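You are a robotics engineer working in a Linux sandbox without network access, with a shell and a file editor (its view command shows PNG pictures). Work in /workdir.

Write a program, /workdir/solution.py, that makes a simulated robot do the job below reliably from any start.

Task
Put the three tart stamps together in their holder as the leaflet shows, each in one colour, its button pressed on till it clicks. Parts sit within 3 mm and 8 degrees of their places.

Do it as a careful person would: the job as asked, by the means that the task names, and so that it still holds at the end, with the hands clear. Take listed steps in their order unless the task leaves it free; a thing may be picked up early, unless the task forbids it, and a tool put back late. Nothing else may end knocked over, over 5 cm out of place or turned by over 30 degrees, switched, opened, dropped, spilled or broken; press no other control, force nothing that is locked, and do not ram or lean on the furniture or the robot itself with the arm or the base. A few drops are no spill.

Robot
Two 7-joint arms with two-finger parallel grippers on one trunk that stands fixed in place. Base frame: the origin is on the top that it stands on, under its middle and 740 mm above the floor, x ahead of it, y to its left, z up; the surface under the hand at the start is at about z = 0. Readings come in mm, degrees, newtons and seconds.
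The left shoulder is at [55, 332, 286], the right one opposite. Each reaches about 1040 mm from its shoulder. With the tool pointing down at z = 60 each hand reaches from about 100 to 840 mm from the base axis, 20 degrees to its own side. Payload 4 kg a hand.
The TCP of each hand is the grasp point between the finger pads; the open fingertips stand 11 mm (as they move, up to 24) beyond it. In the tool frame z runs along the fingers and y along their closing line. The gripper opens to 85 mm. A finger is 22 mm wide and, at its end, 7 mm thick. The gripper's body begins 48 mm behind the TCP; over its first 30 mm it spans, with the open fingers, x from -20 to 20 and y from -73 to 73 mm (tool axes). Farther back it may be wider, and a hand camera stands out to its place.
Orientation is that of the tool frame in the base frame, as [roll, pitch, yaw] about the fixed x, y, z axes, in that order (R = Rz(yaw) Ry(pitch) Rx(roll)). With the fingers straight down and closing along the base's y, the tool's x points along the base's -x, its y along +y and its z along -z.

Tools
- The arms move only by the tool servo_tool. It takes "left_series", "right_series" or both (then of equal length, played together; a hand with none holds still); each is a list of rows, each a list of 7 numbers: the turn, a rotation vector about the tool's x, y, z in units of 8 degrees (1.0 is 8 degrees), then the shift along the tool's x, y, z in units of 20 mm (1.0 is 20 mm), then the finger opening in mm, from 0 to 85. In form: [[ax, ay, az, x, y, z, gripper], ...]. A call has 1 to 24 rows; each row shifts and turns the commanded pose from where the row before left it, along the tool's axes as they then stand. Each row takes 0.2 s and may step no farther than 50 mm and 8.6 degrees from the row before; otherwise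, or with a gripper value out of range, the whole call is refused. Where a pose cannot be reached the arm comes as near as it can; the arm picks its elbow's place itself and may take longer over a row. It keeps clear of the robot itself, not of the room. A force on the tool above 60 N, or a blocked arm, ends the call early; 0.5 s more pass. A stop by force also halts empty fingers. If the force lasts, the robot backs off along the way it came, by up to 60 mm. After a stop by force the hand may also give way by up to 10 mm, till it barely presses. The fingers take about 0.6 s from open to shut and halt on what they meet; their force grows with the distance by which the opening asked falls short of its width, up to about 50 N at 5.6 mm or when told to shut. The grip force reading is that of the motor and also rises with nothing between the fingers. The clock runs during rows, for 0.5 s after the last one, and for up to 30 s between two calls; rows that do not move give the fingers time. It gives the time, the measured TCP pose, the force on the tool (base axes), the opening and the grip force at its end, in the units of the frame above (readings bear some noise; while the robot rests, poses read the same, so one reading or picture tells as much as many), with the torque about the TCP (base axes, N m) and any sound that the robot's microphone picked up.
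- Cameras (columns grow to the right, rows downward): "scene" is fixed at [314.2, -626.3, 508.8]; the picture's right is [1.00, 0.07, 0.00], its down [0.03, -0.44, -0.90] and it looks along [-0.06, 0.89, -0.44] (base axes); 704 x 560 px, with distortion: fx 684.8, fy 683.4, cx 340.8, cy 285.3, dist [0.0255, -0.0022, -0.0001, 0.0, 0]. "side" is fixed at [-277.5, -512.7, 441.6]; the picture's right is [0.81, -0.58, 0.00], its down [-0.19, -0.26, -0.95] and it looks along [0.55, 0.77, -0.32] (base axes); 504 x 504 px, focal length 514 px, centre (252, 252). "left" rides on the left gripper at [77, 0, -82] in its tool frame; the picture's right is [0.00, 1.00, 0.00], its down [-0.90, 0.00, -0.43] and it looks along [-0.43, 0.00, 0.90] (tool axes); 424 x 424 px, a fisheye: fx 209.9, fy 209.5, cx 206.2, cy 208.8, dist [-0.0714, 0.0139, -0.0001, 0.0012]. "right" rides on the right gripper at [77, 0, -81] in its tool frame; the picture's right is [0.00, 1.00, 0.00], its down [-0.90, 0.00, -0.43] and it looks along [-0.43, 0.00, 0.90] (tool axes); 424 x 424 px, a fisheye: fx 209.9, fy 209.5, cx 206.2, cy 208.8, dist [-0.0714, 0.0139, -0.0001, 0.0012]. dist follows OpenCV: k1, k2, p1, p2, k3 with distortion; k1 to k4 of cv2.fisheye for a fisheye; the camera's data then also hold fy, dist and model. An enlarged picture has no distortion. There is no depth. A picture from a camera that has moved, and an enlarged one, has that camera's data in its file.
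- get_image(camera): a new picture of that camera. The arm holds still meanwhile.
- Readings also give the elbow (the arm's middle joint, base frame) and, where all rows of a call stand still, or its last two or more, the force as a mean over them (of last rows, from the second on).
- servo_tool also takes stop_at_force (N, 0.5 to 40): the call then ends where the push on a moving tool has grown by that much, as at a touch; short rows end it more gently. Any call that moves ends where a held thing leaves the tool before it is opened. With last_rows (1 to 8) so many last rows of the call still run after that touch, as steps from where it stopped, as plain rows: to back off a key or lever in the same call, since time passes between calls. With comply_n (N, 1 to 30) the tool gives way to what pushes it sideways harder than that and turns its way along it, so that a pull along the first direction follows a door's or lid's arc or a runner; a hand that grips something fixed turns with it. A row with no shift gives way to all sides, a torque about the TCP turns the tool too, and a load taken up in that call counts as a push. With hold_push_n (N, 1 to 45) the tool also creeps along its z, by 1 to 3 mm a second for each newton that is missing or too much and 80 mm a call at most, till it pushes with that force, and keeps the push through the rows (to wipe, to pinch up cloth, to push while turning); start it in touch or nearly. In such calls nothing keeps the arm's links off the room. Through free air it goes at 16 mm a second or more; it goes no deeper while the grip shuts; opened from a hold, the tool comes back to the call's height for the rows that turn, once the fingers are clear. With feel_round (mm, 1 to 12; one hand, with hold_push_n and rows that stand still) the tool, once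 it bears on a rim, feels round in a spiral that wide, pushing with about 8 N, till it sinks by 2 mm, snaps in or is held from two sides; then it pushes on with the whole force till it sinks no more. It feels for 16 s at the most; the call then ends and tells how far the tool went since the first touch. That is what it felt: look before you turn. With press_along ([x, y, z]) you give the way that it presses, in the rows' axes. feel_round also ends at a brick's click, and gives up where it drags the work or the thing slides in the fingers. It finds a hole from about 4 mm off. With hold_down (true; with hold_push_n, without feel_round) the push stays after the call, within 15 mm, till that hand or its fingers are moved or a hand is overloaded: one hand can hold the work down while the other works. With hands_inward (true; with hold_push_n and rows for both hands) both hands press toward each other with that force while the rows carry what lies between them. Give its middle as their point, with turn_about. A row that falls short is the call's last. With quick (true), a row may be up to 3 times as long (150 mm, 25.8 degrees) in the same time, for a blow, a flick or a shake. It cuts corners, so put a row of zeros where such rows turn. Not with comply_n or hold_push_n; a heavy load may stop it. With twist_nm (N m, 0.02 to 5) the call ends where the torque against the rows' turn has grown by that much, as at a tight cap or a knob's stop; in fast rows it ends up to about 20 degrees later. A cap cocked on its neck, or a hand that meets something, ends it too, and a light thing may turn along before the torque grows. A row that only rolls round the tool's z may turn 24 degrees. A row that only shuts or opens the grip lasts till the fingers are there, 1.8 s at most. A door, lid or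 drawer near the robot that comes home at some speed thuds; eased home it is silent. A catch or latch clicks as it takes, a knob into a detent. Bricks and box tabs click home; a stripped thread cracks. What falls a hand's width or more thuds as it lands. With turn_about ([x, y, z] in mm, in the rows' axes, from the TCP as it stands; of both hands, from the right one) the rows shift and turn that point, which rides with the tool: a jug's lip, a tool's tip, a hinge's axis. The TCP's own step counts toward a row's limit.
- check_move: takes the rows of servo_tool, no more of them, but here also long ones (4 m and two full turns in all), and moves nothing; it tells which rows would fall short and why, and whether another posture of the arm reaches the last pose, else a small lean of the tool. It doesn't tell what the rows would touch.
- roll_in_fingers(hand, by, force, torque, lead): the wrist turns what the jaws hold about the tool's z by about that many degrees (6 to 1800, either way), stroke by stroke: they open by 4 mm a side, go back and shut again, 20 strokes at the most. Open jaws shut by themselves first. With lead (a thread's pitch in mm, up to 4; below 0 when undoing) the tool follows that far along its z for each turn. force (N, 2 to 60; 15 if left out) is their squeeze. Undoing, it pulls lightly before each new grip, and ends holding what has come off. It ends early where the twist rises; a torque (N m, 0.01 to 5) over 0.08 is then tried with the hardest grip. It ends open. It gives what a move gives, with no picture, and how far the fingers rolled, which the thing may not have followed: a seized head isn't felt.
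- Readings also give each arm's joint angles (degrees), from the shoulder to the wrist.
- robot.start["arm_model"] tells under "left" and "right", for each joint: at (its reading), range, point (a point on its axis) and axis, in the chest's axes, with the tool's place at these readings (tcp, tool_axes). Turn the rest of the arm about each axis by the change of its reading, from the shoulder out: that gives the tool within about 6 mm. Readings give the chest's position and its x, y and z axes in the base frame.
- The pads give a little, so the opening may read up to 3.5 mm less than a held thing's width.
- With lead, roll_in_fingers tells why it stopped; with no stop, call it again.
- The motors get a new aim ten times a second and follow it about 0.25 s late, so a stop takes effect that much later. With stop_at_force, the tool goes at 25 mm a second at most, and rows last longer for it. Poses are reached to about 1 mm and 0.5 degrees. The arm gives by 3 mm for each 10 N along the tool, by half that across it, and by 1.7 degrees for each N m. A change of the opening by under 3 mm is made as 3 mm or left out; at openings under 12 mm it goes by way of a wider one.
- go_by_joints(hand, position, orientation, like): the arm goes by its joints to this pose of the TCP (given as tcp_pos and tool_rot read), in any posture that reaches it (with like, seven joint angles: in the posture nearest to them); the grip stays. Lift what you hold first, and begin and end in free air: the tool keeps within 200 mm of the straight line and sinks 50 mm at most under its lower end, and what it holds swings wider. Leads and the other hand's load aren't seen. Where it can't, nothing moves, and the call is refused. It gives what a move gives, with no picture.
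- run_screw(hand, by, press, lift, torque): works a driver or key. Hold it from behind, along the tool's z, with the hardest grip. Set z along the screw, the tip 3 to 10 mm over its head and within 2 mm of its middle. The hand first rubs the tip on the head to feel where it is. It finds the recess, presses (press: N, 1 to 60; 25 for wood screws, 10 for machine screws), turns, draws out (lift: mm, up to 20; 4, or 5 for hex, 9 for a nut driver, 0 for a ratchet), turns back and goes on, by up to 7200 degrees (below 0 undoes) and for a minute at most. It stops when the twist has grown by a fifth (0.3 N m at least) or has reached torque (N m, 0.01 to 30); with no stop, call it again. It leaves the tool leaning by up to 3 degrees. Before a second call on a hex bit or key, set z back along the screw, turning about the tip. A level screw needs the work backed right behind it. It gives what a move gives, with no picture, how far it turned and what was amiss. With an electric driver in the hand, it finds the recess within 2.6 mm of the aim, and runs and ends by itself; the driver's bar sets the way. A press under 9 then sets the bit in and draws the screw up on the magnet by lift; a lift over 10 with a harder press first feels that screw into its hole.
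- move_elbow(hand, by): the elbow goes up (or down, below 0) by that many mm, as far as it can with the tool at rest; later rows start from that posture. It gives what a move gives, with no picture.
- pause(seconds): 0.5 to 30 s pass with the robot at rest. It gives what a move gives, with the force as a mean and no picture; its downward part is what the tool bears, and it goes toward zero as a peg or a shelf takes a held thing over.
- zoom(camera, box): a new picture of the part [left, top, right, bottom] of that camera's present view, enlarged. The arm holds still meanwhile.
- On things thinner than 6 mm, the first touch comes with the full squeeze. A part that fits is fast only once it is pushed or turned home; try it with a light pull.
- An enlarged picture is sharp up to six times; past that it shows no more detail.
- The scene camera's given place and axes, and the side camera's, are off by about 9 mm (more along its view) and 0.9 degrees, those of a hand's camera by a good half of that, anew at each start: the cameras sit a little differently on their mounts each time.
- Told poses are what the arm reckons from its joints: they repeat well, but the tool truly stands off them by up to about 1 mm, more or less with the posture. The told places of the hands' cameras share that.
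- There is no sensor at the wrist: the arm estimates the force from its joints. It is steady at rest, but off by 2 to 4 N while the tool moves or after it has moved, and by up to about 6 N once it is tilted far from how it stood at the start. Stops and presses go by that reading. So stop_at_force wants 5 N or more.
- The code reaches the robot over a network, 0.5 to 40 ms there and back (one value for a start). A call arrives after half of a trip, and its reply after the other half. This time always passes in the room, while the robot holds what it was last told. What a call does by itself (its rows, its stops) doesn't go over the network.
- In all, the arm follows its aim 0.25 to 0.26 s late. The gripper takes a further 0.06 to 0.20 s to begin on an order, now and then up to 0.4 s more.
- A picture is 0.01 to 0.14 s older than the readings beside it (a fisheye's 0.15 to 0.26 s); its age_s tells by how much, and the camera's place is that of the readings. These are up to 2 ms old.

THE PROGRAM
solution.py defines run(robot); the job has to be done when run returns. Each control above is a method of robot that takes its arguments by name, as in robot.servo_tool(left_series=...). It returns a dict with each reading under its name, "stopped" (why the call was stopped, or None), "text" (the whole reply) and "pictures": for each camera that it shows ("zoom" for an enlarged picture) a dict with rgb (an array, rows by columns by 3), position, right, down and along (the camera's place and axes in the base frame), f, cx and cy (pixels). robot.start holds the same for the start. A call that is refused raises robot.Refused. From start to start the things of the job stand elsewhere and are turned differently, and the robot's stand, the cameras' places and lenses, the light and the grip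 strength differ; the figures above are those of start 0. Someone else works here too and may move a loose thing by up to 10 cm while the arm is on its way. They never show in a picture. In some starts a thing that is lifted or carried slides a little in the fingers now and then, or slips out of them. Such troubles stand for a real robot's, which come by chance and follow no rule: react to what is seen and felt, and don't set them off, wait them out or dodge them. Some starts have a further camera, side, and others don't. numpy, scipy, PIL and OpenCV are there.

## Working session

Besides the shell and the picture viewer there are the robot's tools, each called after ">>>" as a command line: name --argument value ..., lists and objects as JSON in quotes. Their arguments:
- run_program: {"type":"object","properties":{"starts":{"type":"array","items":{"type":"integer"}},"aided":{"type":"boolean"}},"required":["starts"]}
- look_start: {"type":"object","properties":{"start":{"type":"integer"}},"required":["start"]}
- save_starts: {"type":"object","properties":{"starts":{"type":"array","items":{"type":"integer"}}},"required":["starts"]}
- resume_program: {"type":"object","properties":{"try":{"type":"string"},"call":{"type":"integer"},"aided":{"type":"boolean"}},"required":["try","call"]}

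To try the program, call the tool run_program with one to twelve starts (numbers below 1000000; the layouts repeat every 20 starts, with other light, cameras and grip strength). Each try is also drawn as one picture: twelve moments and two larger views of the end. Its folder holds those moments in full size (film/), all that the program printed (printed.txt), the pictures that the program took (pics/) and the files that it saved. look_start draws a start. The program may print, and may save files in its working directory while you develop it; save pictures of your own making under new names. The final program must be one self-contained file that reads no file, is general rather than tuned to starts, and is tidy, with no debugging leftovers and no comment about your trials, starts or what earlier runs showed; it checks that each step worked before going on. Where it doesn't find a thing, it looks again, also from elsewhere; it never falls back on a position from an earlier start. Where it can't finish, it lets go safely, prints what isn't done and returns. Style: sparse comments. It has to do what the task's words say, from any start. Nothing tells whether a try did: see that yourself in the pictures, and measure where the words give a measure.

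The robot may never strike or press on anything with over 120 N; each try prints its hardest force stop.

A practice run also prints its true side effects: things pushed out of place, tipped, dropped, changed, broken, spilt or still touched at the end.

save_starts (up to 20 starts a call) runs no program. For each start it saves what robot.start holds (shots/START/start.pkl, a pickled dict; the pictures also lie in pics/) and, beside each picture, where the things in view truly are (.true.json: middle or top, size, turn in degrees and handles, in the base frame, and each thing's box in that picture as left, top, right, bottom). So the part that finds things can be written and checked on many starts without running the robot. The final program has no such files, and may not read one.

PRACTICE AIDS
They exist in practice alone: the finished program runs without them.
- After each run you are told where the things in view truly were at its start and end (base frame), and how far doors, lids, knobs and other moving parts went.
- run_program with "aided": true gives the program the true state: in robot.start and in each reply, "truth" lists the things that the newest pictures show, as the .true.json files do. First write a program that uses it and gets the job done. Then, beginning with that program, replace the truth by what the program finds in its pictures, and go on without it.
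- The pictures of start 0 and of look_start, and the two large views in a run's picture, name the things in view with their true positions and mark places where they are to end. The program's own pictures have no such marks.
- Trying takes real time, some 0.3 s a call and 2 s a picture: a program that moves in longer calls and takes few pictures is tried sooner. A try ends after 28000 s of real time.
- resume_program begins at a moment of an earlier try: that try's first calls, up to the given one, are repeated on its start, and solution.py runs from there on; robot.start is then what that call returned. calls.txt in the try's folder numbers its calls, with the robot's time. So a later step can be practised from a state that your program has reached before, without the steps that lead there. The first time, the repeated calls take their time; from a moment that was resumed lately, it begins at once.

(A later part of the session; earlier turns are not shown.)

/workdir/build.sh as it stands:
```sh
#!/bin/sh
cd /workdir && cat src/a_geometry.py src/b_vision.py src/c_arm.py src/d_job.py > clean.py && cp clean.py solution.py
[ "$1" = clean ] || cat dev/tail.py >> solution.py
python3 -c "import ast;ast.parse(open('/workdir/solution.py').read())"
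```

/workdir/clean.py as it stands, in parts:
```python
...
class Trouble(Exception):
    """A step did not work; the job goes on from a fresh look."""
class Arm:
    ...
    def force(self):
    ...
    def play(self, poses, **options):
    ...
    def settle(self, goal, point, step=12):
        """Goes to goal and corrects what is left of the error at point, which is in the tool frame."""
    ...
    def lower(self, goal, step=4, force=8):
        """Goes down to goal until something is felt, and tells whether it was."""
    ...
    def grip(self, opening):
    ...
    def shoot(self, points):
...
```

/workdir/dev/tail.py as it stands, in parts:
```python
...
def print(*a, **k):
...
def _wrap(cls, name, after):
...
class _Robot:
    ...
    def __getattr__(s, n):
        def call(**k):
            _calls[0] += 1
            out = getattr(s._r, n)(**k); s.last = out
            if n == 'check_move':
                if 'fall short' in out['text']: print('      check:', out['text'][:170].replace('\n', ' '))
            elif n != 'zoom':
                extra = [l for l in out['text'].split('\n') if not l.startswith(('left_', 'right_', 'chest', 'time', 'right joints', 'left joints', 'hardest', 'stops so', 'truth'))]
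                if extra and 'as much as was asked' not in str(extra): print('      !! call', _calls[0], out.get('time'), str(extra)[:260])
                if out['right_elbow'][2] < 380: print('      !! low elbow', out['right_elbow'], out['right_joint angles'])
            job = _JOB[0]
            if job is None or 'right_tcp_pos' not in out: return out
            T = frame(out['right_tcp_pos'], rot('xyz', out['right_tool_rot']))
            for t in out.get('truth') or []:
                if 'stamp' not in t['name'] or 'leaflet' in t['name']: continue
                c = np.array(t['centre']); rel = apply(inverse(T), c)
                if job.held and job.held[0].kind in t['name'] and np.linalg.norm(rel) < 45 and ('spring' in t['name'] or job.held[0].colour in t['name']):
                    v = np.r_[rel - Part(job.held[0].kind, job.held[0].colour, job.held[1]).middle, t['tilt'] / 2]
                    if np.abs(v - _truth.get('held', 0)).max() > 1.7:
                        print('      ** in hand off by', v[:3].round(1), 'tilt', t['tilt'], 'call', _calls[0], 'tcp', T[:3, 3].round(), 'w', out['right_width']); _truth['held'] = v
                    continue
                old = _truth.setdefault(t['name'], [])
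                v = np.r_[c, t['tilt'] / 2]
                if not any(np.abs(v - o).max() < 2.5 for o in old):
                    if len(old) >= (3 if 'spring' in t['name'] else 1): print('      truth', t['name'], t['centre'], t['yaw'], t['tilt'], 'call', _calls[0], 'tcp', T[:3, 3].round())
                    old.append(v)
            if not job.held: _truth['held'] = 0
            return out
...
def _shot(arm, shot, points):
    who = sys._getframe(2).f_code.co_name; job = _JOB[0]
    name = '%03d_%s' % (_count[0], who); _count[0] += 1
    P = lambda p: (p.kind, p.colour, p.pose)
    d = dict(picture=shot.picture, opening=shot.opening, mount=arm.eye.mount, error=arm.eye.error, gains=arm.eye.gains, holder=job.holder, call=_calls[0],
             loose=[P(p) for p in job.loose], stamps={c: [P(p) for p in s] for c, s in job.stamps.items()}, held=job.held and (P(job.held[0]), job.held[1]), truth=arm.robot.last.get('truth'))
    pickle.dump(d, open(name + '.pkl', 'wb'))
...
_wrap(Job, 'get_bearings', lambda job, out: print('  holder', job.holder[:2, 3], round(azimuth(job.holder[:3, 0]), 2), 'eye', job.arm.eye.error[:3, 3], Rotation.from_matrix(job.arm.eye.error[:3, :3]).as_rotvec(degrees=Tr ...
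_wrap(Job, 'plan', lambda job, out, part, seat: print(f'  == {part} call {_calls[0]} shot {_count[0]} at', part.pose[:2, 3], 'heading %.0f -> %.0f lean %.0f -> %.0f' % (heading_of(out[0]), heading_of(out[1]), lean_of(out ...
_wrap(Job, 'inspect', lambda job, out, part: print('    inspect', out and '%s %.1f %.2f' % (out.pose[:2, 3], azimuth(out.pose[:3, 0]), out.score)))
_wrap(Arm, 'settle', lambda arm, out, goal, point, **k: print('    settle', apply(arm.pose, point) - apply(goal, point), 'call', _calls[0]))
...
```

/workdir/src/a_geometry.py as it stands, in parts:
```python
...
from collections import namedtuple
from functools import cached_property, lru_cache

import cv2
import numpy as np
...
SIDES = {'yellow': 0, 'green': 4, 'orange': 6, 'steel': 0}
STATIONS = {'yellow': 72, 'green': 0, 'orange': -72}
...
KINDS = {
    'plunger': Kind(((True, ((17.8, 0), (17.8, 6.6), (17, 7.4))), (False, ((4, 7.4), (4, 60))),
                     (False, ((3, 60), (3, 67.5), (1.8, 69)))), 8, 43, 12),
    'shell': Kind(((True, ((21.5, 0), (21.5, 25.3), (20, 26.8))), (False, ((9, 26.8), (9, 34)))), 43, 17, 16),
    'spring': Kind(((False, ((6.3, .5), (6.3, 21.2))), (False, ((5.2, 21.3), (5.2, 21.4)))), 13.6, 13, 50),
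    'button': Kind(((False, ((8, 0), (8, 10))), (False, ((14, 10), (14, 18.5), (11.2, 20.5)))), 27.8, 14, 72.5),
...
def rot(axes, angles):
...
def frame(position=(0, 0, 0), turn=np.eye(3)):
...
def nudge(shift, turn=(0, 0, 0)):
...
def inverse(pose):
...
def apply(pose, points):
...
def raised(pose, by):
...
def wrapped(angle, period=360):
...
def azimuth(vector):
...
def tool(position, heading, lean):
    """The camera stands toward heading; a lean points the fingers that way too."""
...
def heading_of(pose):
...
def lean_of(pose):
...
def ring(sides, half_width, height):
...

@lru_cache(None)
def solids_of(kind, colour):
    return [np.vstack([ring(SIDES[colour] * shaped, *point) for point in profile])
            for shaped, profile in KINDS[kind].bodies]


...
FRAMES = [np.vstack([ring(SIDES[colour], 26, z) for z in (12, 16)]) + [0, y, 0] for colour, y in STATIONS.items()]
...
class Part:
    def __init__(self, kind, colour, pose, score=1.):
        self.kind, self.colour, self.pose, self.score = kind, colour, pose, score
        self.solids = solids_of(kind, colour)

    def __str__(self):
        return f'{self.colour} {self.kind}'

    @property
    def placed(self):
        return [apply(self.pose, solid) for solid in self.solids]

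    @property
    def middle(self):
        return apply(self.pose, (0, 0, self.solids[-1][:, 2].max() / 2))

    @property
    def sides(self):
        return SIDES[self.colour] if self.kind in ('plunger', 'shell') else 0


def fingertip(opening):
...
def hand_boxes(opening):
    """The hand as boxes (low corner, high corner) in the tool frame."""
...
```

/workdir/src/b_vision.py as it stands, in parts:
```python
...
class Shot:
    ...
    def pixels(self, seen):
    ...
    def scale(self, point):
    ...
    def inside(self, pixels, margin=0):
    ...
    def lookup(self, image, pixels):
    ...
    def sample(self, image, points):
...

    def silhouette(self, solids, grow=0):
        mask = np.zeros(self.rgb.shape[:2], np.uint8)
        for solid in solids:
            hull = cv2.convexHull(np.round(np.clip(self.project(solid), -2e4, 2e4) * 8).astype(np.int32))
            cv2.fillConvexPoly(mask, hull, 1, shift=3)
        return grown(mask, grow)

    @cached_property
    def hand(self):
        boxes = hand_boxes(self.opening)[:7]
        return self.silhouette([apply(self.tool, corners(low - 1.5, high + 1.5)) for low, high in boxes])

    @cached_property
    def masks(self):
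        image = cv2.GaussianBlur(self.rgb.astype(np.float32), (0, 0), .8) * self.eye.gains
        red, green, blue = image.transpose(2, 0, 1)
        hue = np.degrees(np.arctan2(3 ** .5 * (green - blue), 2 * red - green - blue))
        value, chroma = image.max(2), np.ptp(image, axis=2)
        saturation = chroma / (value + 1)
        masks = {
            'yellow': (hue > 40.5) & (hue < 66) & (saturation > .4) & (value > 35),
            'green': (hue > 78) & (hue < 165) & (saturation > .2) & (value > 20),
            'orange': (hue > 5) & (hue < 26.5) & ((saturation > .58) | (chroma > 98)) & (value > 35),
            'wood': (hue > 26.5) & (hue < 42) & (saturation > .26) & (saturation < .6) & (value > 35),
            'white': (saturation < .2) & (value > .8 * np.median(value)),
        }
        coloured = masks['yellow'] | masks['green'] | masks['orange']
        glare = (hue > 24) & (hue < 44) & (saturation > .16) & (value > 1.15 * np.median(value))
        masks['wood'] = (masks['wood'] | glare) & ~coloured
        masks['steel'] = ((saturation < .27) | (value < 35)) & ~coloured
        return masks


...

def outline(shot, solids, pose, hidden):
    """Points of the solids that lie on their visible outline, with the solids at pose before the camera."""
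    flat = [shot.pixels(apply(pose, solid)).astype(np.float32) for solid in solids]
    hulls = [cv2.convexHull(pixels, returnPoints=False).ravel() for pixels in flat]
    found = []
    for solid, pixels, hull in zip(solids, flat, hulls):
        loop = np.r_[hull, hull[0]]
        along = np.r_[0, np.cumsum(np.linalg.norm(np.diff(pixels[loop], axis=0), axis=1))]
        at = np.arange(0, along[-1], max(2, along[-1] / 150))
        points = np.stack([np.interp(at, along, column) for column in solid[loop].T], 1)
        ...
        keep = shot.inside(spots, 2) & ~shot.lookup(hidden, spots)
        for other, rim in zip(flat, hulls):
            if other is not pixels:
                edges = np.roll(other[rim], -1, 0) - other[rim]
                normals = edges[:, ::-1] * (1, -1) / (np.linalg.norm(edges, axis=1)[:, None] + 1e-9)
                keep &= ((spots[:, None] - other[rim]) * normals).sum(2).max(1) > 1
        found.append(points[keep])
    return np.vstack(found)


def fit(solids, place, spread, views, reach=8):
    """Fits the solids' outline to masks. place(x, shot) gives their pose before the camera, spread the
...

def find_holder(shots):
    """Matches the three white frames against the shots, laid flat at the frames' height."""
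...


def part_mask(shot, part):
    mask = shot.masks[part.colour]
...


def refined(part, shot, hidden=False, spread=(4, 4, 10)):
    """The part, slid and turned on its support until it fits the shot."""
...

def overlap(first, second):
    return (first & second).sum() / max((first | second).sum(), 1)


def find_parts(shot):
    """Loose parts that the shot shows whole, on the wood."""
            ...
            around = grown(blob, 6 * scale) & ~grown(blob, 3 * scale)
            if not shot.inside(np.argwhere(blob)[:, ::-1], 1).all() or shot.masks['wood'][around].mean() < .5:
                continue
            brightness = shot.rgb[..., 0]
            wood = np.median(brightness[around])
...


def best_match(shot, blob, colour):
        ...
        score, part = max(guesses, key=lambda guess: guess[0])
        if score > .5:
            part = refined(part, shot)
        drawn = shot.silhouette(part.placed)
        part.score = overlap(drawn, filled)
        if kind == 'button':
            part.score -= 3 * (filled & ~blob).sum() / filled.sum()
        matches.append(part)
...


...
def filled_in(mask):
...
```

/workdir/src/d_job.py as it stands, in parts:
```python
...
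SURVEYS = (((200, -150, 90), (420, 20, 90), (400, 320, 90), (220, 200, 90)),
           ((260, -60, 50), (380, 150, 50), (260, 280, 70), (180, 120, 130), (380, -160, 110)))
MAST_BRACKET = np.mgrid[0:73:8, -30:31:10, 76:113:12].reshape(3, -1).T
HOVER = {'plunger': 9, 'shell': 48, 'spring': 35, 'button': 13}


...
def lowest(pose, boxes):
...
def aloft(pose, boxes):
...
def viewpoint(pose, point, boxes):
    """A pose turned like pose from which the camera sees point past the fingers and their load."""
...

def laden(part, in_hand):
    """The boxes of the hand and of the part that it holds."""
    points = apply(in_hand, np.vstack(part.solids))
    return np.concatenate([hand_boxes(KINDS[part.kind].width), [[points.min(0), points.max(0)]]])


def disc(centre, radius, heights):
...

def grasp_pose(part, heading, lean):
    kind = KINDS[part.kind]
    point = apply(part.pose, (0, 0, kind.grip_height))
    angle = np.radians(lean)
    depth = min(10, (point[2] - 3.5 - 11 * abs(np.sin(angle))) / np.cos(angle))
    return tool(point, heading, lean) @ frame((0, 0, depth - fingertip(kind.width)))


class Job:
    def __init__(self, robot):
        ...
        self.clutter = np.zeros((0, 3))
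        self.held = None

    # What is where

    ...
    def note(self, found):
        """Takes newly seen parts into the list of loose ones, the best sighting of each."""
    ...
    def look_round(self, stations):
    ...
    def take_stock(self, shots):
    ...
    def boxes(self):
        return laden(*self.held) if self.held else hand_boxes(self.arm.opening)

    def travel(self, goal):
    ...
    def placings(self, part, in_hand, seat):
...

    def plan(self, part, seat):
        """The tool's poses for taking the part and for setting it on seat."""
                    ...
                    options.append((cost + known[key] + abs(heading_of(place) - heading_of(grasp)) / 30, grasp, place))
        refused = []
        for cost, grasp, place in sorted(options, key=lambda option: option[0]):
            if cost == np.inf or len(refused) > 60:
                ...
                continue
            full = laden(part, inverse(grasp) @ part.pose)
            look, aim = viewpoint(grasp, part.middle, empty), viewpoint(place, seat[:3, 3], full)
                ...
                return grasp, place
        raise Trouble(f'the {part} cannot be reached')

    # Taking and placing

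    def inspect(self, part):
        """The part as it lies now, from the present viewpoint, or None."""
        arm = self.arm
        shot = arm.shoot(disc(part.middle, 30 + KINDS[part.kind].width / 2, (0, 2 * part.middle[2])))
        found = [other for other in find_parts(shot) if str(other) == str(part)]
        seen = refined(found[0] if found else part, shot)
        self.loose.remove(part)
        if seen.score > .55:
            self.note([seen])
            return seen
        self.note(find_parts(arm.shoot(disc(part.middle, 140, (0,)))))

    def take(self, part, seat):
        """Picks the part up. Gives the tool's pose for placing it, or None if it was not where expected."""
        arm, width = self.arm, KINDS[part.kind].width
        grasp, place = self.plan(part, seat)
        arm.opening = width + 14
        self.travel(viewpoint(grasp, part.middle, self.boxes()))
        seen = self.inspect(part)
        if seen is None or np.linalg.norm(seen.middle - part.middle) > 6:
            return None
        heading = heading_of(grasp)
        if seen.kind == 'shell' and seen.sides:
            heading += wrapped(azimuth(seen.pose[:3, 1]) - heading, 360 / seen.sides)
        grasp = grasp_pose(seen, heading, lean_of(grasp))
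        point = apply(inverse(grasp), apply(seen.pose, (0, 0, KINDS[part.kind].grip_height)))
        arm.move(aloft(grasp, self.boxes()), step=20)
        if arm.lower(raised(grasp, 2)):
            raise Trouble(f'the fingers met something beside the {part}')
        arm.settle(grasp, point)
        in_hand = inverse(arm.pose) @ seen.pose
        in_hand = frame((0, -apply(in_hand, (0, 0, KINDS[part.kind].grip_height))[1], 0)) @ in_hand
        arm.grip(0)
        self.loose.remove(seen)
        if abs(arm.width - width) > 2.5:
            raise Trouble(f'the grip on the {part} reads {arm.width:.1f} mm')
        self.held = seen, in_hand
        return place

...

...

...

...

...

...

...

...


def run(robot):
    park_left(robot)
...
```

View /workdir/tmp/a.png

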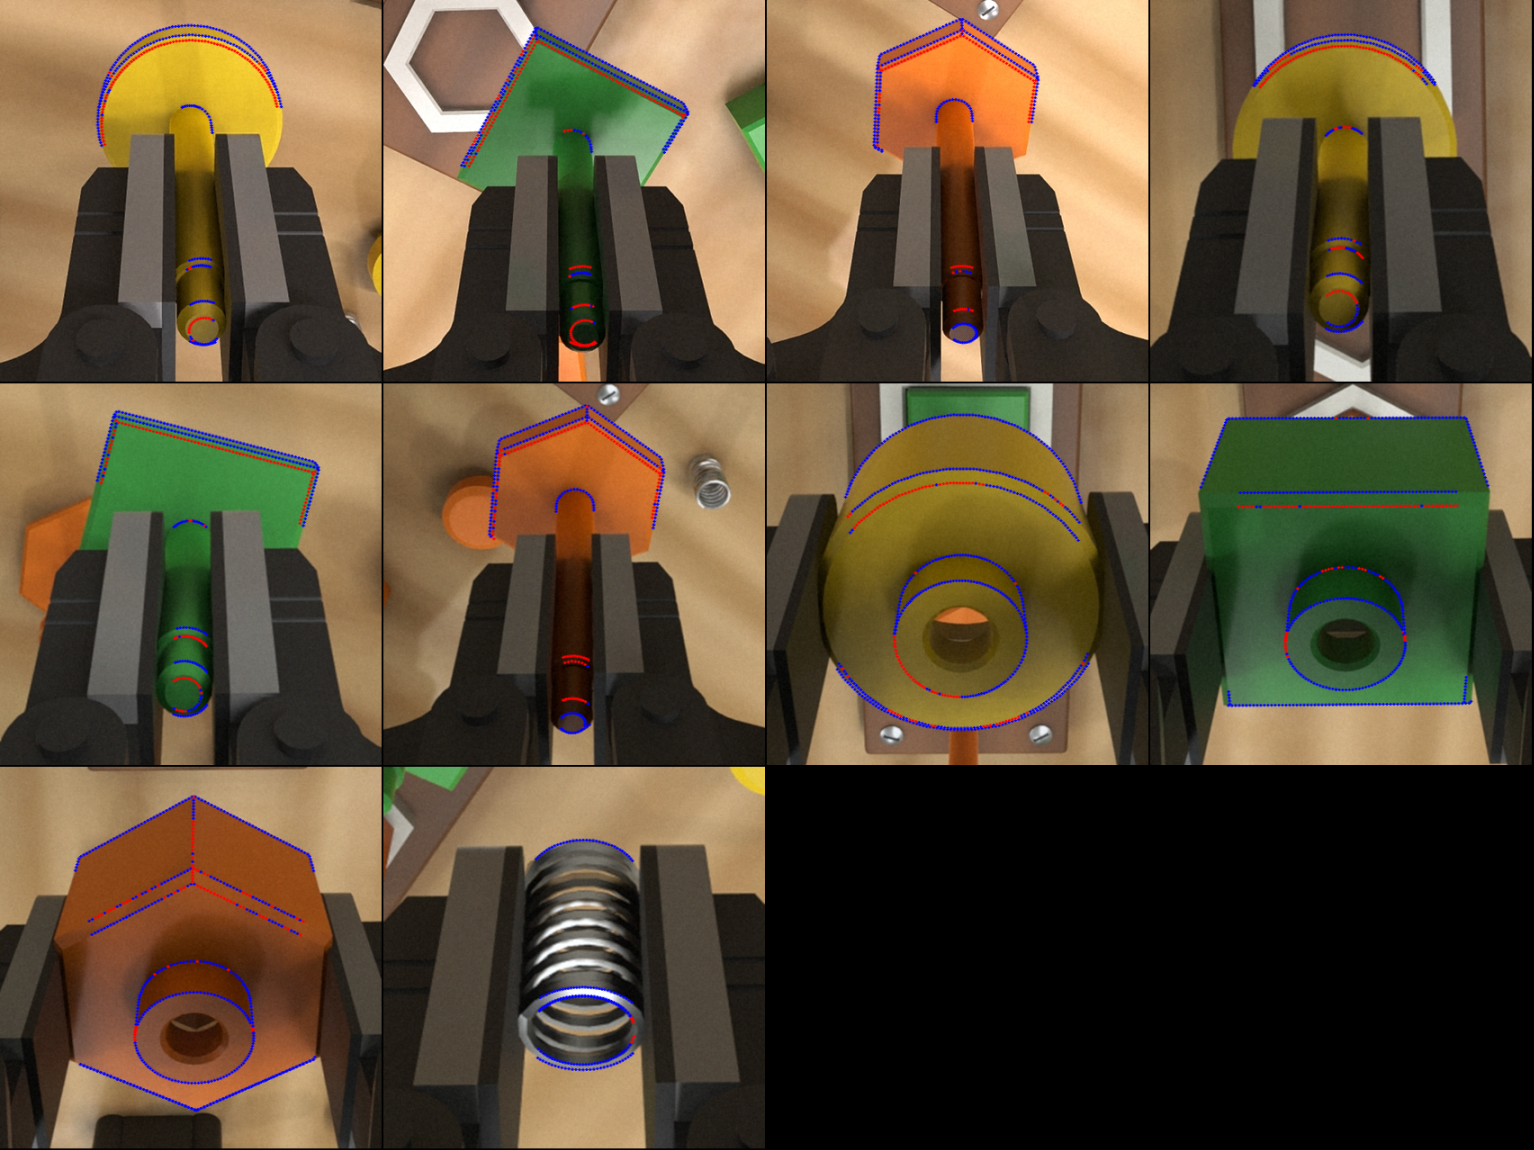

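```bash
cd /workdir && python3 - <<'EOF'
s=open('src/a_geometry.py').read()
s=s.replace("""@lru_cache(None)
def solids_of(kind, colour):
    return [np.vstack([ring(SIDES[colour] * shaped, *point) for point in profile])
            for shaped, profile in KINDS[kind].bodies]
""","""@lru_cache(None)
def bodies_of(kind, colour):
    return [np.array([ring(SIDES[colour] * shaped, *point) for point in profile])
            for shaped, profile in KINDS[kind].bodies]
""")
s=s.replace("""        self.solids = solids_of(kind, colour)
""","""        self.bodies = bodies_of(kind, colour)
        self.solids = [body.reshape(-1, 3) for body in self.bodies]
        self.height = self.bodies[-1][-1, 0, 2]
""")
s=s.replace("self.solids[-1][:, 2].max() / 2","self.height / 2")
s=s.replace("""    @property
    def placed(self):""","""    def at(self, pose, score=1.):
        return Part(self.kind, self.colour, pose, score)

    @property
    def placed(self):""")
open('src/a_geometry.py','w').write(s)

s=open('src/b_vision.py').read()
s=s.replace("""    @cached_property
    def masks(self):
        image = cv2.GaussianBlur(self.rgb.astype(np.float32), (0, 0), .8) * self.eye.gains
        red, green, blue = image.transpose(2, 0, 1)
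        hue = np.degrees(np.arctan2(3 ** .5 * (green - blue), 2 * red - green - blue))
        value, chroma = image.max(2), np.ptp(image, axis=2)
        saturation = chroma / (value + 1)
""","""    @cached_property
    def smooth(self):
        return cv2.GaussianBlur(self.rgb.astype(np.float32), (0, 0), .8) * self.eye.gains

    @cached_property
    def saturation(self):
        return np.ptp(self.smooth, axis=2) / (self.smooth.max(2) + 1)

    @cached_property
    def tones(self):
        \"\"\"The picture with its colours stressed, for finding edges.\"\"\"
        image = np.sqrt(cv2.GaussianBlur(self.rgb.astype(np.float32), (0, 0), 1.1) + 8)
        grey = image.mean(2, keepdims=True)
        return grey + 2.5 * (image - grey)

    @cached_property
    def masks(self):
        red, green, blue = self.smooth.transpose(2, 0, 1)
        hue = np.degrees(np.arctan2(3 ** .5 * (green - blue), 2 * red - green - blue))
        value, chroma, saturation = self.smooth.max(2), np.ptp(self.smooth, axis=2), self.saturation
""")
s=s.replace("""        masks['steel'] = ((saturation < .27) | (value < 35)) & ~coloured
""","""        grey = min(.27, .68 * np.median(saturation[masks['wood']])) if masks['wood'].any() else .27
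        masks['steel'] = ((saturation < grey) | (value < 35)) & ~coloured
""")
s=s.replace("""        for other, rim in zip(flat, hulls):
            if other is not pixels:
                edges = np.roll(other[rim], -1, 0) - other[rim]
                normals = edges[:, ::-1] * (1, -1) / (np.linalg.norm(edges, axis=1)[:, None] + 1e-9)
                keep &= ((spots[:, None] - other[rim]) * normals).sum(2).max(1) > 1
        found.append(points[keep])
""","""        for other in flat:
            if other is not pixels:
                keep &= beyond(spots, other) > 1
        found.append(points[keep])
""")
s=s.replace("""def outline(shot, solids, pose, hidden):""","""def beyond(spots, pixels):
    \"\"\"How far each spot lies outside the hull of pixels.\"\"\"
    hull = cv2.convexHull(pixels.reshape(-1, 2).astype(np.float32))[:, 0]
    sides = np.roll(hull, -1, 0) - hull
    normals = sides[:, ::-1] * (1, -1) / (np.linalg.norm(sides, axis=1)[:, None] + 1e-9)
    return ((spots[:, None] - hull) * normals).sum(2).max(1)


def outline(shot, solids, pose, hidden):""")
s=s.replace("""def find_holder(shots):""","""def creases(shot, bodies, pose, hidden):
    \"\"\"Points on the visible edges of the bodies, and the way that the edge runs at each.\"\"\"
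    eye, found = inverse(pose)[:3, 3], []
    for body in bodies:
        after = np.roll(body, -1, 1)
        facing = (np.cross(after[:-1] - body[:-1], body[1:] - body[:-1]) * (eye - body[:-1])).sum(2) > 0
        faces = np.r_[body[:1, :, 2] > eye[2], facing, body[-1:, :, 2] < eye[2]]
        level, beside = faces[:-1] | faces[1:], np.roll(facing, 1, 1)
        upright = facing | beside if body.shape[1] < 9 else facing ^ beside
        starts, ends = np.r_[body[level], body[:-1][upright]], np.r_[after[level], body[1:][upright]]
        lengths = np.linalg.norm(shot.pixels(apply(pose, ends)) - shot.pixels(apply(pose, starts)), axis=1)
        counts = 1 + np.minimum(lengths, 600).astype(int) // 4
        shares = np.concatenate([(np.arange(count) + .5) / count for count in counts])
        ways = np.repeat(ends - starts, counts, 0)
        points = np.repeat(starts, counts, 0) + shares[:, None] * ways
        spots = shot.pixels(apply(pose, points))
        keep = shot.inside(spots, 3) & ~shot.lookup(hidden, spots)
        for other in bodies:
            low, high = other[[0, -1], 0, 2]
            if other is not body and (eye[2] > low if low > body[0, 0, 2] else eye[2] < high):
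                keep &= beyond(spots, shot.pixels(apply(pose, other))) > -.5
        found.append(np.c_[points, ways / np.linalg.norm(ways, axis=1)[:, None]][keep])
    return np.hsplit(np.vstack(found), 2)


def edges_across(shot, spots, normals, reach):
    \"\"\"Where the picture has edges along each normal, and how distinct they are.\"\"\"
    offsets = np.arange(-reach - 5, reach + 6)
    lines = (spots[:, None] + offsets[:, None] * normals[:, None]).astype(np.float32)
    colours = cv2.remap(shot.tones, lines, None, cv2.INTER_LINEAR, borderMode=cv2.BORDER_REPLICATE)
    change = np.linalg.norm(colours[:, 2:] - colours[:, :-2], axis=2)
    before, here, after = change[:, :-2], change[:, 1:-1], change[:, 2:]
    peak = (here > before) & (here >= after)
    places = offsets[2:-2] + peak * .5 * (before - after) / np.minimum(before - 2 * here + after, -1e-6)
    return places, peak * here ** 2 / (here ** 2 + .8 ** 2)


def polish(bodies, place, spread, shot, hidden, reach, x=None):
    \"\"\"Fits the bodies' edges to the picture's, as fit does with masks; the first two x are searched through.\"\"\"
    spread = np.array(spread, float)
    x = np.zeros(len(spread)) if x is None else x
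    for reach in (int(reach), 3):
        points, ways = creases(shot, bodies, place(x, shot), hidden)
        if len(points) < 20:
            return x, 0.
        spots = shot.pixels(apply(place(x, shot), points))
        normals = (shot.pixels(apply(place(x, shot), points + .1 * ways)) - spots)[:, ::-1] * (1, -1)
        normals /= np.linalg.norm(normals, axis=1)[:, None] + 1e-9
        slopes = np.stack([((shot.pixels(apply(place(x + step, shot), points)) - spots) * normals).sum(1) / .05
                           for step in np.eye(len(x)) * .05], 1)
        places, strength = edges_across(shot, spots, normals, reach)
        trials = np.mgrid[-reach:reach + 1:1.5, -reach:reach + 1:1.5].reshape(2, -1).T / np.abs(slopes[:, :2]).max(0)
        columns = np.clip(np.round(trials @ slopes[:, :2].T).astype(int) + reach + 3, 0, 2 * reach + 6)
        widened = cv2.GaussianBlur(strength, (7, 1), 1.5)
        move = np.zeros(len(x))
        move[:2] = trials[widened[np.arange(len(points)), columns].sum(1).argmax()]
        for width in (2.5, 2, 1.5, 1, 1, 1.5):
            weights = strength * np.exp(-((places - (slopes @ move)[:, None]) / width) ** 2 / 2)
            targets = (weights * places).sum(1) / (weights.sum(1) + 1e-9)
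            weighted = slopes.T * weights.max(1) / (3 * width ** 2)
            move = np.linalg.solve(weighted @ slopes + np.diag(spread ** -2), weighted @ targets - x / spread ** 2)
        x = x + move
    return x, float(weights.max(1).mean())


def find_holder(shots):""")
a=s.index("def part_mask"); b=s.index("def overlap")
s=s[:a]+'''def slid(part, x):
    """The part's pose after a slide and a turn on its support."""
    pivot = frame(part.middle)
    return pivot @ nudge((x[0], x[1], 0), (0, 0, x[2])) @ inverse(pivot) @ part.pose


def find_ring(shot, spring, reach):
    """The upright spring near its place, known by its grey top ring."""
    offsets = np.mgrid[-reach:reach:.4, -reach:reach:.4, 0:1].reshape(3, -1).T
    inner, outer = (shot.sample(shot.saturation, offsets[:, None] + apply(spring.pose, ring(0, radius, spring.height)))
                    for radius in (5.7, 7.3))
    scores = (np.clip((outer - inner) / .12, -1, 1) * (inner < .25) + .3 * (outer - inner)).mean(1)
    return spring.at(frame(offsets[scores.argmax()]) @ spring.pose, min(scores.max(), 1))


def roughly(part, shot, mask, hidden):
    x, _ = fit(part.solids, lambda x, shot: inverse(shot.camera) @ slid(part, x), (4, 4, 10), [(shot, mask, hidden)],
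               3 * shot.scale(part.middle) + 2)
    return part.at(slid(part, x))


def measured(part, shot, hidden=False):
    """The part where a close shot shows it, within some 10 mm of its place; its score is 0 if it is not there."""
    hidden = shot.hand | hidden
    if part.kind == 'spring':
        part = find_ring(shot, part, 10)
        there, reach = part.score > .55, 1
    else:
        part = roughly(part, shot, shot.masks[part.colour], hidden)
        drawn = shot.silhouette(part.placed) & ~hidden
        there, reach = (filled_in(shot.masks[part.colour]) & drawn).sum() > .6 * drawn.sum(), 3.5
    x, score = polish(part.bodies, lambda x, shot: inverse(shot.camera) @ slid(part, x), (3, 3, 3), shot, hidden,
                      reach * shot.scale(part.middle))
    return part.at(slid(part, x), score * there)


'''+s[b:]
s=s.replace("""        if score > .5:
            part = refined(part, shot)
        drawn = shot.silhouette(part.placed)
        part.score = overlap(drawn, filled)
""","""        if score > .5:
            part = roughly(part, shot, filled, shot.hand)
        part.score = overlap(shot.silhouette(part.placed), filled)
        if kind == 'spring' and shot.scale(part.middle) > 1.8:
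            part = find_ring(shot, part, 10)
""")
s=s.replace("""            if not shot.inside(np.argwhere(blob)[:, ::-1], 1).all() or shot.masks['wood'][around].mean() < .5:
                continue
""","""            whole = shot.inside(np.argwhere(blob)[:, ::-1], 1).all()
            if not whole or shot.masks['wood'][around].sum() <= .4 * around.sum():
                continue
""")
open('src/b_vision.py','w').write(s)

s=open('src/d_job.py').read()
s=s.replace("""HOVER = {'plunger': 9, 'shell': 48, 'spring': 35, 'button': 13}
""","""# Height over its seat at which a part is still free, and the most at which it counts as in.
HOVER = {'plunger': 9, 'shell': 48, 'spring': 35, 'button': 13}
ENTERED = {'plunger': 2.4, 'shell': 2, 'spring': 6, 'button': 4.5}
# Offsets (x, y, turn) that are tried in turn where a part catches.
WIGGLES = [(0, 0, 0)] + [(radius * np.cos(angle), radius * np.sin(angle), turn)
                         for radius, first in ((1.1, 0), (1.6, .8), (2.6, 0))
                         for angle, turn in zip(first + np.pi * np.array([0, 1, .5, 1.5]), (2, -2, 3.5, -3.5))]
""")
s=s.replace("""def grasp_pose(part, heading, lean):
    kind = KINDS[part.kind]
    point = apply(part.pose, (0, 0, kind.grip_height))
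    angle = np.radians(lean)
    depth = min(10, (point[2] - 3.5 - 11 * abs(np.sin(angle))) / np.cos(angle))
    return tool(point, heading, lean) @ frame((0, 0, depth - fingertip(kind.width)))
""","""def grasp_pose(part, heading, lean, depth):
    \"\"\"The fingertips pass the part's grip point by depth, or as far as the table lets them.\"\"\"
    kind, angle = KINDS[part.kind], np.radians(lean)
    depth = min(depth, (part.grip_point[2] - 3.5 - 11 * abs(np.sin(angle))) / np.cos(angle))
    return tool(part.grip_point, heading, lean) @ frame((0, 0, depth - fingertip(kind.width)))
""")
a=s.index("    def plan(self, part, seat):"); b=s.index("        refused = []")
s=s[:a]+'''    def options(self, part, seat, cloud):
        flats = part.sides if part.kind == 'shell' and part.sides else 24
        headings = azimuth(part.pose[:3, 1]) * (flats < 24) + np.arange(flats) * 360 / flats
        for depth, lean in product((10, 3, -2), (0, 10, 20, 30, 40, 50, 58, -10, -20, -30)):
            known = {}
            for heading in headings:
                grasp = grasp_pose(part, heading, lean, depth)
                cost = self.cost(grasp, part.kind, cloud) + (abs(lean - 5) / 12) ** 2 * 2 + 4 * (10 - depth)
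                for place in self.placings(part, inverse(grasp) @ part.pose, seat) if cost < np.inf else ():
                    key = round(heading_of(place) / 8)
                    if key not in known:
                        known[key] = self.cost(place, part.kind, cloud)
                    yield cost + known[key] + abs(heading_of(place) - heading_of(grasp)) / 30, grasp, place

    def plan(self, part, seat):
        """The tool's poses for taking the part and for setting it on seat."""
        arm, cloud = self.arm, self.cloud(without=part)
        empty = hand_boxes(KINDS[part.kind].width + 14)
'''+s[b:]
s=s.replace("sorted(options, key=lambda option: option[0])","sorted(self.options(part, seat, cloud), key=lambda option: option[0])")
s=s.replace("raise Trouble(f'the {part} cannot be reached')","return None")
a=s.index("    # Taking and placing"); b=s.index("def run(robot):")
s=s[:a]+'''    # Taking

    def look_about(self, point, radius):
        shot = self.arm.shoot(disc(point, radius, (0, 30)))
        found = find_parts(shot)
        self.note(found)
        return shot, found

    def confirm(self, part):
        """The part as it lies now, from the present viewpoint, or None if it is not near its place."""
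        self.loose.remove(part)
        shot, found = self.look_about(part.middle, 80)
        near = [other for other in found if str(other) == str(part) and np.linalg.norm(other.middle - part.middle) < 10]
        seen = measured(near[0] if near else part, shot)
        if seen.score < .3:
            self.loose = [other for other in self.loose if other not in near]
            self.look_about(part.middle, 170)
            return None
        self.note([seen])
        return seen

    def take(self, part, grasp):
        """Picks the part up; tells whether it was still there to be taken that way."""
        arm, width = self.arm, KINDS[part.kind].width
        arm.opening = width + 14
        view = viewpoint(grasp, part.middle, self.boxes())
        self.travel(view)
        seen = self.confirm(part)
        if seen is None:
            return False
        grasp = follow(grasp, part, seen)
        if self.cost(grasp, seen.kind, self.cloud(without=seen)) == np.inf:
            return False
        over = raised(grasp, np.vstack(seen.placed)[:, 2].max() + 8 - lowest(grasp, self.boxes()[:6]))
        arm.move(aloft(grasp, self.boxes()), raised(over, 10), step=14)
        arm.move(over, step=4, rest=3)
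        part = measured(seen, arm.shoot(disc(seen.middle, 12 + np.abs(seen.solids[0][:, :2]).max(), (0, seen.height))))
        if part.score < .3:
            return self.start_over(seen, view)
        grasp = follow(grasp, seen, part)
        arm.move(raised(grasp, over[2, 3] - grasp[2, 3]), step=4)
        if arm.lower(raised(grasp, 2)):
            return self.start_over(seen, view)
        arm.settle(grasp, apply(inverse(grasp), part.grip_point))
        in_hand = inverse(arm.pose) @ part.pose
        arm.grip(0)
        if abs(arm.width - width) > 2.5:
            return self.start_over(seen, view)
        self.loose.remove(seen)
        self.held = part.at(frame((0, -part.at(in_hand).grip_point[1], 0)) @ in_hand)
        self.study_hold()
        return True

    def start_over(self, part, view):
        self.arm.grip(KINDS[part.kind].width + 14)
        self.travel(view)
        self.confirm(part)
        return False

    def hold_shot(self):
        points = apply(self.arm.pose, np.vstack(self.held.placed))
        return self.arm.shoot(np.vstack([points + way for way in 6 * np.r_[np.eye(3), -np.eye(3)]]))

    def study_hold(self):
        """Measures the part in the fingers while it still rests on its support, as a basis for seeing a slide."""
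        shot, held = self.hold_shot(), self.held
        resting = held.at(shot.tool @ held.pose)
        x, score = polish(held.bodies, lambda x, shot: inverse(shot.camera) @ slid(resting, x), (1, 1, 3), shot,
                          shot.hand, 2 * shot.scale(resting.middle))
        print('    study', x.round(2), round(score, 2))
        if score > .3:
            self.held = held.at(inverse(shot.tool) @ slid(resting, x))
        self.basis = in_fingers(self.held, shot)

    def check_hold(self):
        if abs(self.arm.width - KINDS[self.held.kind].width) > 2.5:
            raise Trouble(f'the {self.held} slipped from the fingers')
        now = in_fingers(self.basis, self.hold_shot())
        slide = now.pose @ inverse(self.basis.pose)
        moved = np.abs(np.vstack(now.placed) - np.vstack(self.basis.placed)).max()
        print('    hold', (now.middle - self.basis.middle).round(2), round(moved, 2), round(self.basis.score, 2), round(now.score, 2))
        if moved > 1.2 and now.score > .3:
            self.held, self.basis = self.held.at(slide @ self.held.pose), now

    # Placing

    def station_shot(self, colour):
        middle = self.seat('plunger', colour)[:3, 3]
        shot = self.arm.shoot(np.vstack([disc(middle, 38, (12, 45)), disc(middle, 16, (95,))]))
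        load = [apply(shot.tool, solid) for solid in self.held.placed] if self.held else []
        return shot, shot.silhouette(load, 8)

    def sight(self, kind, colour):
        """The seat for the next part, as the camera sees it now from what is already there."""
        shot, hidden = self.station_shot(colour)
        seat, stamp = self.seat(kind, colour), self.stamps[colour]
        if not stamp:
            solids = [FRAMES[list(STATIONS).index(colour)] - (0, STATIONS[colour], KINDS[kind].seat)]
            x, score = fit(solids, lambda x, shot: inverse(shot.camera) @ seat @ nudge((x[0], x[1], 0), (0, 0, x[2])),
                           (1.5, 1.5, 2), [(shot, filled_in(shot.masks['white']), shot.hand | hidden)], 12)
            seen = seat @ nudge((x[0], x[1], 0), (0, 0, x[2]))
        else:
            base = stamp[:2][-1]
            stem = [disc(seat[:3, 3], 6.5 if len(stamp) > 2 else 4, (50, 81))] if len(stamp) > 1 else []
            base = measured(base, shot, hidden | shot.silhouette(stem, 3))
            seen, score = raised(base.pose, seat[2, 3] - base.pose[2, 3]), base.score
        print('    sight', (seen[:2, 3] - seat[:2, 3]).round(2), round(azimuth(seen[:3, 0]), 1), round(score, 2))
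        return seen

    def put(self, colour, place):
        arm, kind = self.arm, self.held.kind
        self.travel(viewpoint(place, self.seat(kind, colour)[:3, 3], self.boxes()))
        self.check_hold()
        seat = self.sight(kind, colour)
        yaw = azimuth((inverse(seat) @ place @ self.held.pose)[:3, 0])
        if self.held.sides:
            yaw -= wrapped(yaw, 360 / self.held.sides)
        seat = seat @ frame(turn=rot('z', yaw))
        arm.move(aloft(seat @ inverse(self.held.pose), self.boxes()), step=15)
        place = self.insert(seat)
        if kind == 'button' and place is not None:
            self.press(place, self.held.pose[:3, 3])
        part = self.held.at(seat)
        arm.grip(KINDS[kind].width + 13)
        self.held = None
        arm.move(aloft(raised(arm.aim, 30), self.boxes()), step=10)
        self.travel(viewpoint(arm.aim, seat[:3, 3], self.boxes()))
        shot, _ = self.station_shot(colour)
        seen = measured(part, shot)
        print('    placed', (seen.pose[:2, 3] - self.seat(kind, colour)[:2, 3]).round(2), round(seen.score, 2))
        self.stamps[colour].append(part)

    def insert(self, seat):
        """Lowers the part onto seat, feeling round where it catches. Gives the tool's pose for it, or None."""
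        arm, held = self.arm, self.held
        height = HOVER[held.kind]
        for x, y, turn in WIGGLES:
            place = seat @ nudge((x, y, 0), (0, 0, turn * bool(held.sides))) @ inverse(held.pose)
            arm.settle(raised(place, height), held.pose[:3, 3])
            touched = height > 14 and arm.lower(raised(place, 9), 2) or arm.lower(raised(place, -3), 1)
            height = (arm.pose @ held.pose)[2, 3] - seat[2, 3]
            print('    touch', touched, round(height, 2), (arm.pose @ held.pose)[:2, 3] - seat[:2, 3], arm.force)
            if height < ENTERED[held.kind]:
                return place
            height += 3
            arm.move(raised(place, height), step=3)
        return None

    def press(self, place, point):
        """Presses straight down, making up for the arm's sideways give, until the button snaps."""
        arm, start, rest = self.arm, self.arm.aim, self.arm.force
        snapped = False
        while not snapped and arm.force[2] < 52 and arm.aim[2, 3] > place[2, 3] - 36:
            drift = apply(place, point) - apply(arm.pose, point) + .15 * (arm.force - rest)
            arm.play([frame((*np.clip(.8 * drift[:2], -1.5, 1.5), -3)) @ arm.aim] * 3)
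            snapped = 'snap' in arm.reading['text'] or 'click' in arm.reading['text']
            print('      press', (apply(arm.pose, point) - apply(place, point)).round(1), arm.force, snapped)
        arm.move(raised(start, arm.pose[2, 3] - start[2, 3]), step=6, rest=2)
        return snapped

    def recover(self):
        arm = self.arm
        self.held = None
        arm.grip(max(arm.width + 14, arm.opening))
        arm.move(aloft(arm.aim, self.boxes()), step=15)

    def choose(self, kind, colour):
        wanted = [part for part in self.loose if part.kind == kind and part.colour in (colour, 'steel')]
        for part in sorted(wanted, key=lambda part: np.linalg.norm(part.middle - self.holder[:3, 3])):
            plan = self.plan(part, self.seat(kind, colour))
            if plan:
                return part, *plan
        return None

    def do(self, kind, colour):
        searches = 0
        for _ in range(8):
            try:
                choice = self.choose(kind, colour)
                if choice is None:
                    if searches == 2:
                        break
                    self.take_stock(self.look_round(SURVEYS[searches]))
                    searches += 1
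                elif self.take(*choice[:2]):
                    return self.put(colour, choice[2])
            except Trouble as trouble:
                print(f'{colour} {kind}: {trouble}')
                self.recover()
        raise Trouble(f'the {colour} {kind} is not in place')


'''+s[b:]
s=s.replace('''def laden(part, in_hand):
    """The boxes of the hand and of the part that it holds."""
    points = apply(in_hand, np.vstack(part.solids))
    return np.concatenate([hand_boxes(KINDS[part.kind].width), [[points.min(0), points.max(0)]]])
''','''def laden(held):
    """The boxes of the hand and of the part that it holds."""
    points = np.vstack(held.placed)
    return np.concatenate([hand_boxes(KINDS[held.kind].width), [[points.min(0), points.max(0)]]])
''')
s=s.replace("laden(*self.held)","laden(self.held)").replace("laden(part, inverse(grasp) @ part.pose)","laden(part.at(inverse(grasp) @ part.pose))")
s=s.replace("        self.held = None\n\n    # What is where","        self.held = self.basis = None\n\n    # What is where")
s=s.replace('''class Job:''','''def follow(grasp, part, seen):
    """The grasp, moved along with the part; it turns only where the fingers lie on flats."""
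    flats = seen.sides if seen.kind == 'shell' else 0
    turn = wrapped(azimuth(seen.pose[:3, 1]) - heading_of(grasp), 360 / flats) if flats else 0
    return frame(seen.grip_point, rot('z', turn)) @ frame(-part.grip_point) @ grasp


def in_fingers(held, shot):
    """The held part, slid and turned between the pads until it fits the shot; its pose is in the tool frame."""
    pivot = frame(held.grip_point)

    def pose(x):
        return pivot @ nudge(x[:3], (0, x[3], 0)) @ inverse(pivot) @ held.pose @ nudge((0, 0, 0), (0, 0, x[4]))

    def place(x, shot):
        return inverse(shot.camera) @ shot.tool @ pose(x)

    spread = (3, 1, 3, 3, 4)
    starts = [None]
    if held.kind != 'spring':
        starts.append(fit(held.solids, place, spread, [(shot, shot.masks[held.colour], shot.hand)], 20)[0])
    x, score = max((polish(held.bodies, place, spread, shot, shot.hand, 12, x) for x in starts), key=lambda way: way[1])
    return held.at(pose(x), score)


class Job:''')
open('src/d_job.py','w').write(s)

s=open('src/a_geometry.py').read()
s=s.replace("from functools import cached_property, lru_cache\n","from functools import cached_property, lru_cache\nfrom itertools import product\n")
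s=s.replace("""    @property
    def sides(self):""","""    @property
    def grip_point(self):
        return apply(self.pose, (0, 0, KINDS[self.kind].grip_height))

    @property
    def sides(self):""")
open('src/a_geometry.py','w').write(s)

s=open('dev/tail.py').read()
s=s.replace("job.held[0].kind","job.held.kind").replace("job.held[0].colour","job.held.colour").replace("Part(job.held.kind, job.held.colour, job.held[1]).middle","job.held.middle")
s=s.replace("held=job.held and (P(job.held[0]), job.held[1])","held=job.held and P(job.held), basis=job.basis and P(job.basis)")
s=s.replace("who = sys._getframe(2).f_code.co_name;","who = sys._getframe(2).f_code.co_name; who = sys._getframe(3).f_code.co_name if who in ('hold_shot', 'station_shot', 'look_about') else who;")
s=s.replace("""'heading %.0f -> %.0f lean %.0f -> %.0f' % (heading_of(out[0]), heading_of(out[1]), lean_of(out[0]), lean_of(out[1]))""","""out and 'heading %.0f -> %.0f lean %.0f -> %.0f z %.0f' % (heading_of(out[0]), heading_of(out[1]), lean_of(out[0]), lean_of(out[1]), out[0][2, 3])""")
s=s.replace("""_wrap(Job, 'inspect', lambda job, out, part: print('    inspect', out and '%s %.1f %.2f' % (out.pose[:2, 3], azimuth(out.pose[:3, 0]), out.score)))""","""_measured = measured
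def measured(part, *a):
    out = _measured(part, *a); who = sys._getframe(1).f_code.co_name
    if who in ('confirm', 'take'): print('   ', who, '%s %.1f %.2f' % (out.pose[:2, 3], azimuth(out.pose[:3, 0]), out.score))
    return out""")
open('dev/tail.py','w').write(s)
EOF
./build.sh && python3 tmp/t1.py 2>&1 | cut -c1-260
```

```text
22 holder [292. 138.] 0 1.2 1.4 s | ypl 2 0.92, ysh 2 0.95, ssp 2 0.95, gpl 2 0.98, gsh 2 0.97, ssp 3 0.95, opl 1 0.93, osh 1 0.94, ssp 2 0.92, ybu 2 0.95, gbu 3 0.99, obu 3 0.95, 
     false: [('orange plunger', [164.0, 142.0], 0.94), ('orange shell', [111.0, 60.0], 0.93)]
24 holder [306. 188.] 0 1.3 1.7 s | ypl 3 0.96, ysh 2 0.96, ssp 2 0.87, gpl 2 0.94, gsh 4 0.97, ssp 3 0.96, opl 2 0.96, osh 2 0.98, ssp 4 0.89, ybu 2 0.97, gbu 5 0.98, obu 2 0.96, 
     false: []
27 holder [306. 144.] 0 1.2 1.5 s | ypl 3 0.96, ysh 1 0.97, ssp 2 0.94, gpl 2 0.97, gsh 2 0.98, ssp 2 0.93, opl 4 0.97, osh 2 0.98, ssp 2 0.84, ybu 5 0.97, gbu 3 0.94, obu 2 0.95, 
     false: []
29 holder [252. 186.] 0 1.2 1.5 s | ypl 3 0.93, ysh 2 0.95, ssp 2 0.94, gpl 2 0.97, gsh 2 0.98, ssp 2 0.95, opl 2 0.96, osh 3 0.97, ssp 3 0.92, ybu 2 0.95, gbu 2 0.96, obu 2 0.98, 
     false: []
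30 holder [250.  98.] 0 1.3 1.5 s | ypl 3 0.93, ysh 1 0.96, ssp 2 0.96, gpl 3 0.97, gsh 2 0.98, ssp 2 0.87, opl 2 0.95, osh 3 0.95, ssp 1 0.87, ybu 2 0.96, gbu 3 0.98, obu 2 0.94, 
     false: [('steel spring', [353.0, 132.0], 0.87)]
35 holder [202. 192.] 0 1.3 1.3 s | ypl 2 0.95, ysh 2 0.95, ssp 3 0.92, gpl 2 0.95, gsh 2 0.97, ssp 2 0.90, opl 2 0.93, osh 1 0.84, ssp 2 0.87, ybu 1 0.95, gbu 1 0.93, obu 2 0.96, 
     false: []
36 holder [250.  98.] 0 1.3 1.2 s | ypl 3 0.96, ysh 1 0.97, ssp 3 0.87, gpl 2 0.96, gsh 2 0.96, ssp 2 0.91, opl 3 0.97, osh 2 0.98, ssp 3 0.92, ybu 1 0.91, gbu 3 0.94, obu 1 0.98, 
     false: []
37 holder [244.  92.] 0 1.2 1.2 s | ypl 3 0.97, ysh 2 0.98, ssp 1 0.84, gpl 2 0.94, gsh 3 0.98, ssp 3 0.92, opl 2 0.98, osh 1 0.98, ssp 5 0.93, ybu 2 0.97, gbu 2 0.91, obu 2 0.96, 
     false: []
38 holder [298. 144.] 0 1.1 1.0 s | ypl 3 0.96, ysh 3 0.97, ssp 2 0.96, gpl 2 0.97, gsh 3 0.98, ssp 2 0.89, opl 2 0.97, osh 2 0.98, ssp 2 0.88, ybu 2 0.95, gbu 3 0.98, obu 2 0.97, 
     false: []
39 holder [298. 138.] 0 1.2 1.2 s | ypl 1 0.98, ysh 1 0.98, ssp 4 0.95, gpl 2 0.98, gsh 3 0.96, ssp 2 0.95, opl 2 0.97, osh 2 0.98, ssp 3 0.89, ybu 2 0.96, gbu 3 0.94, obu 3 0.96, 
     false: []
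```

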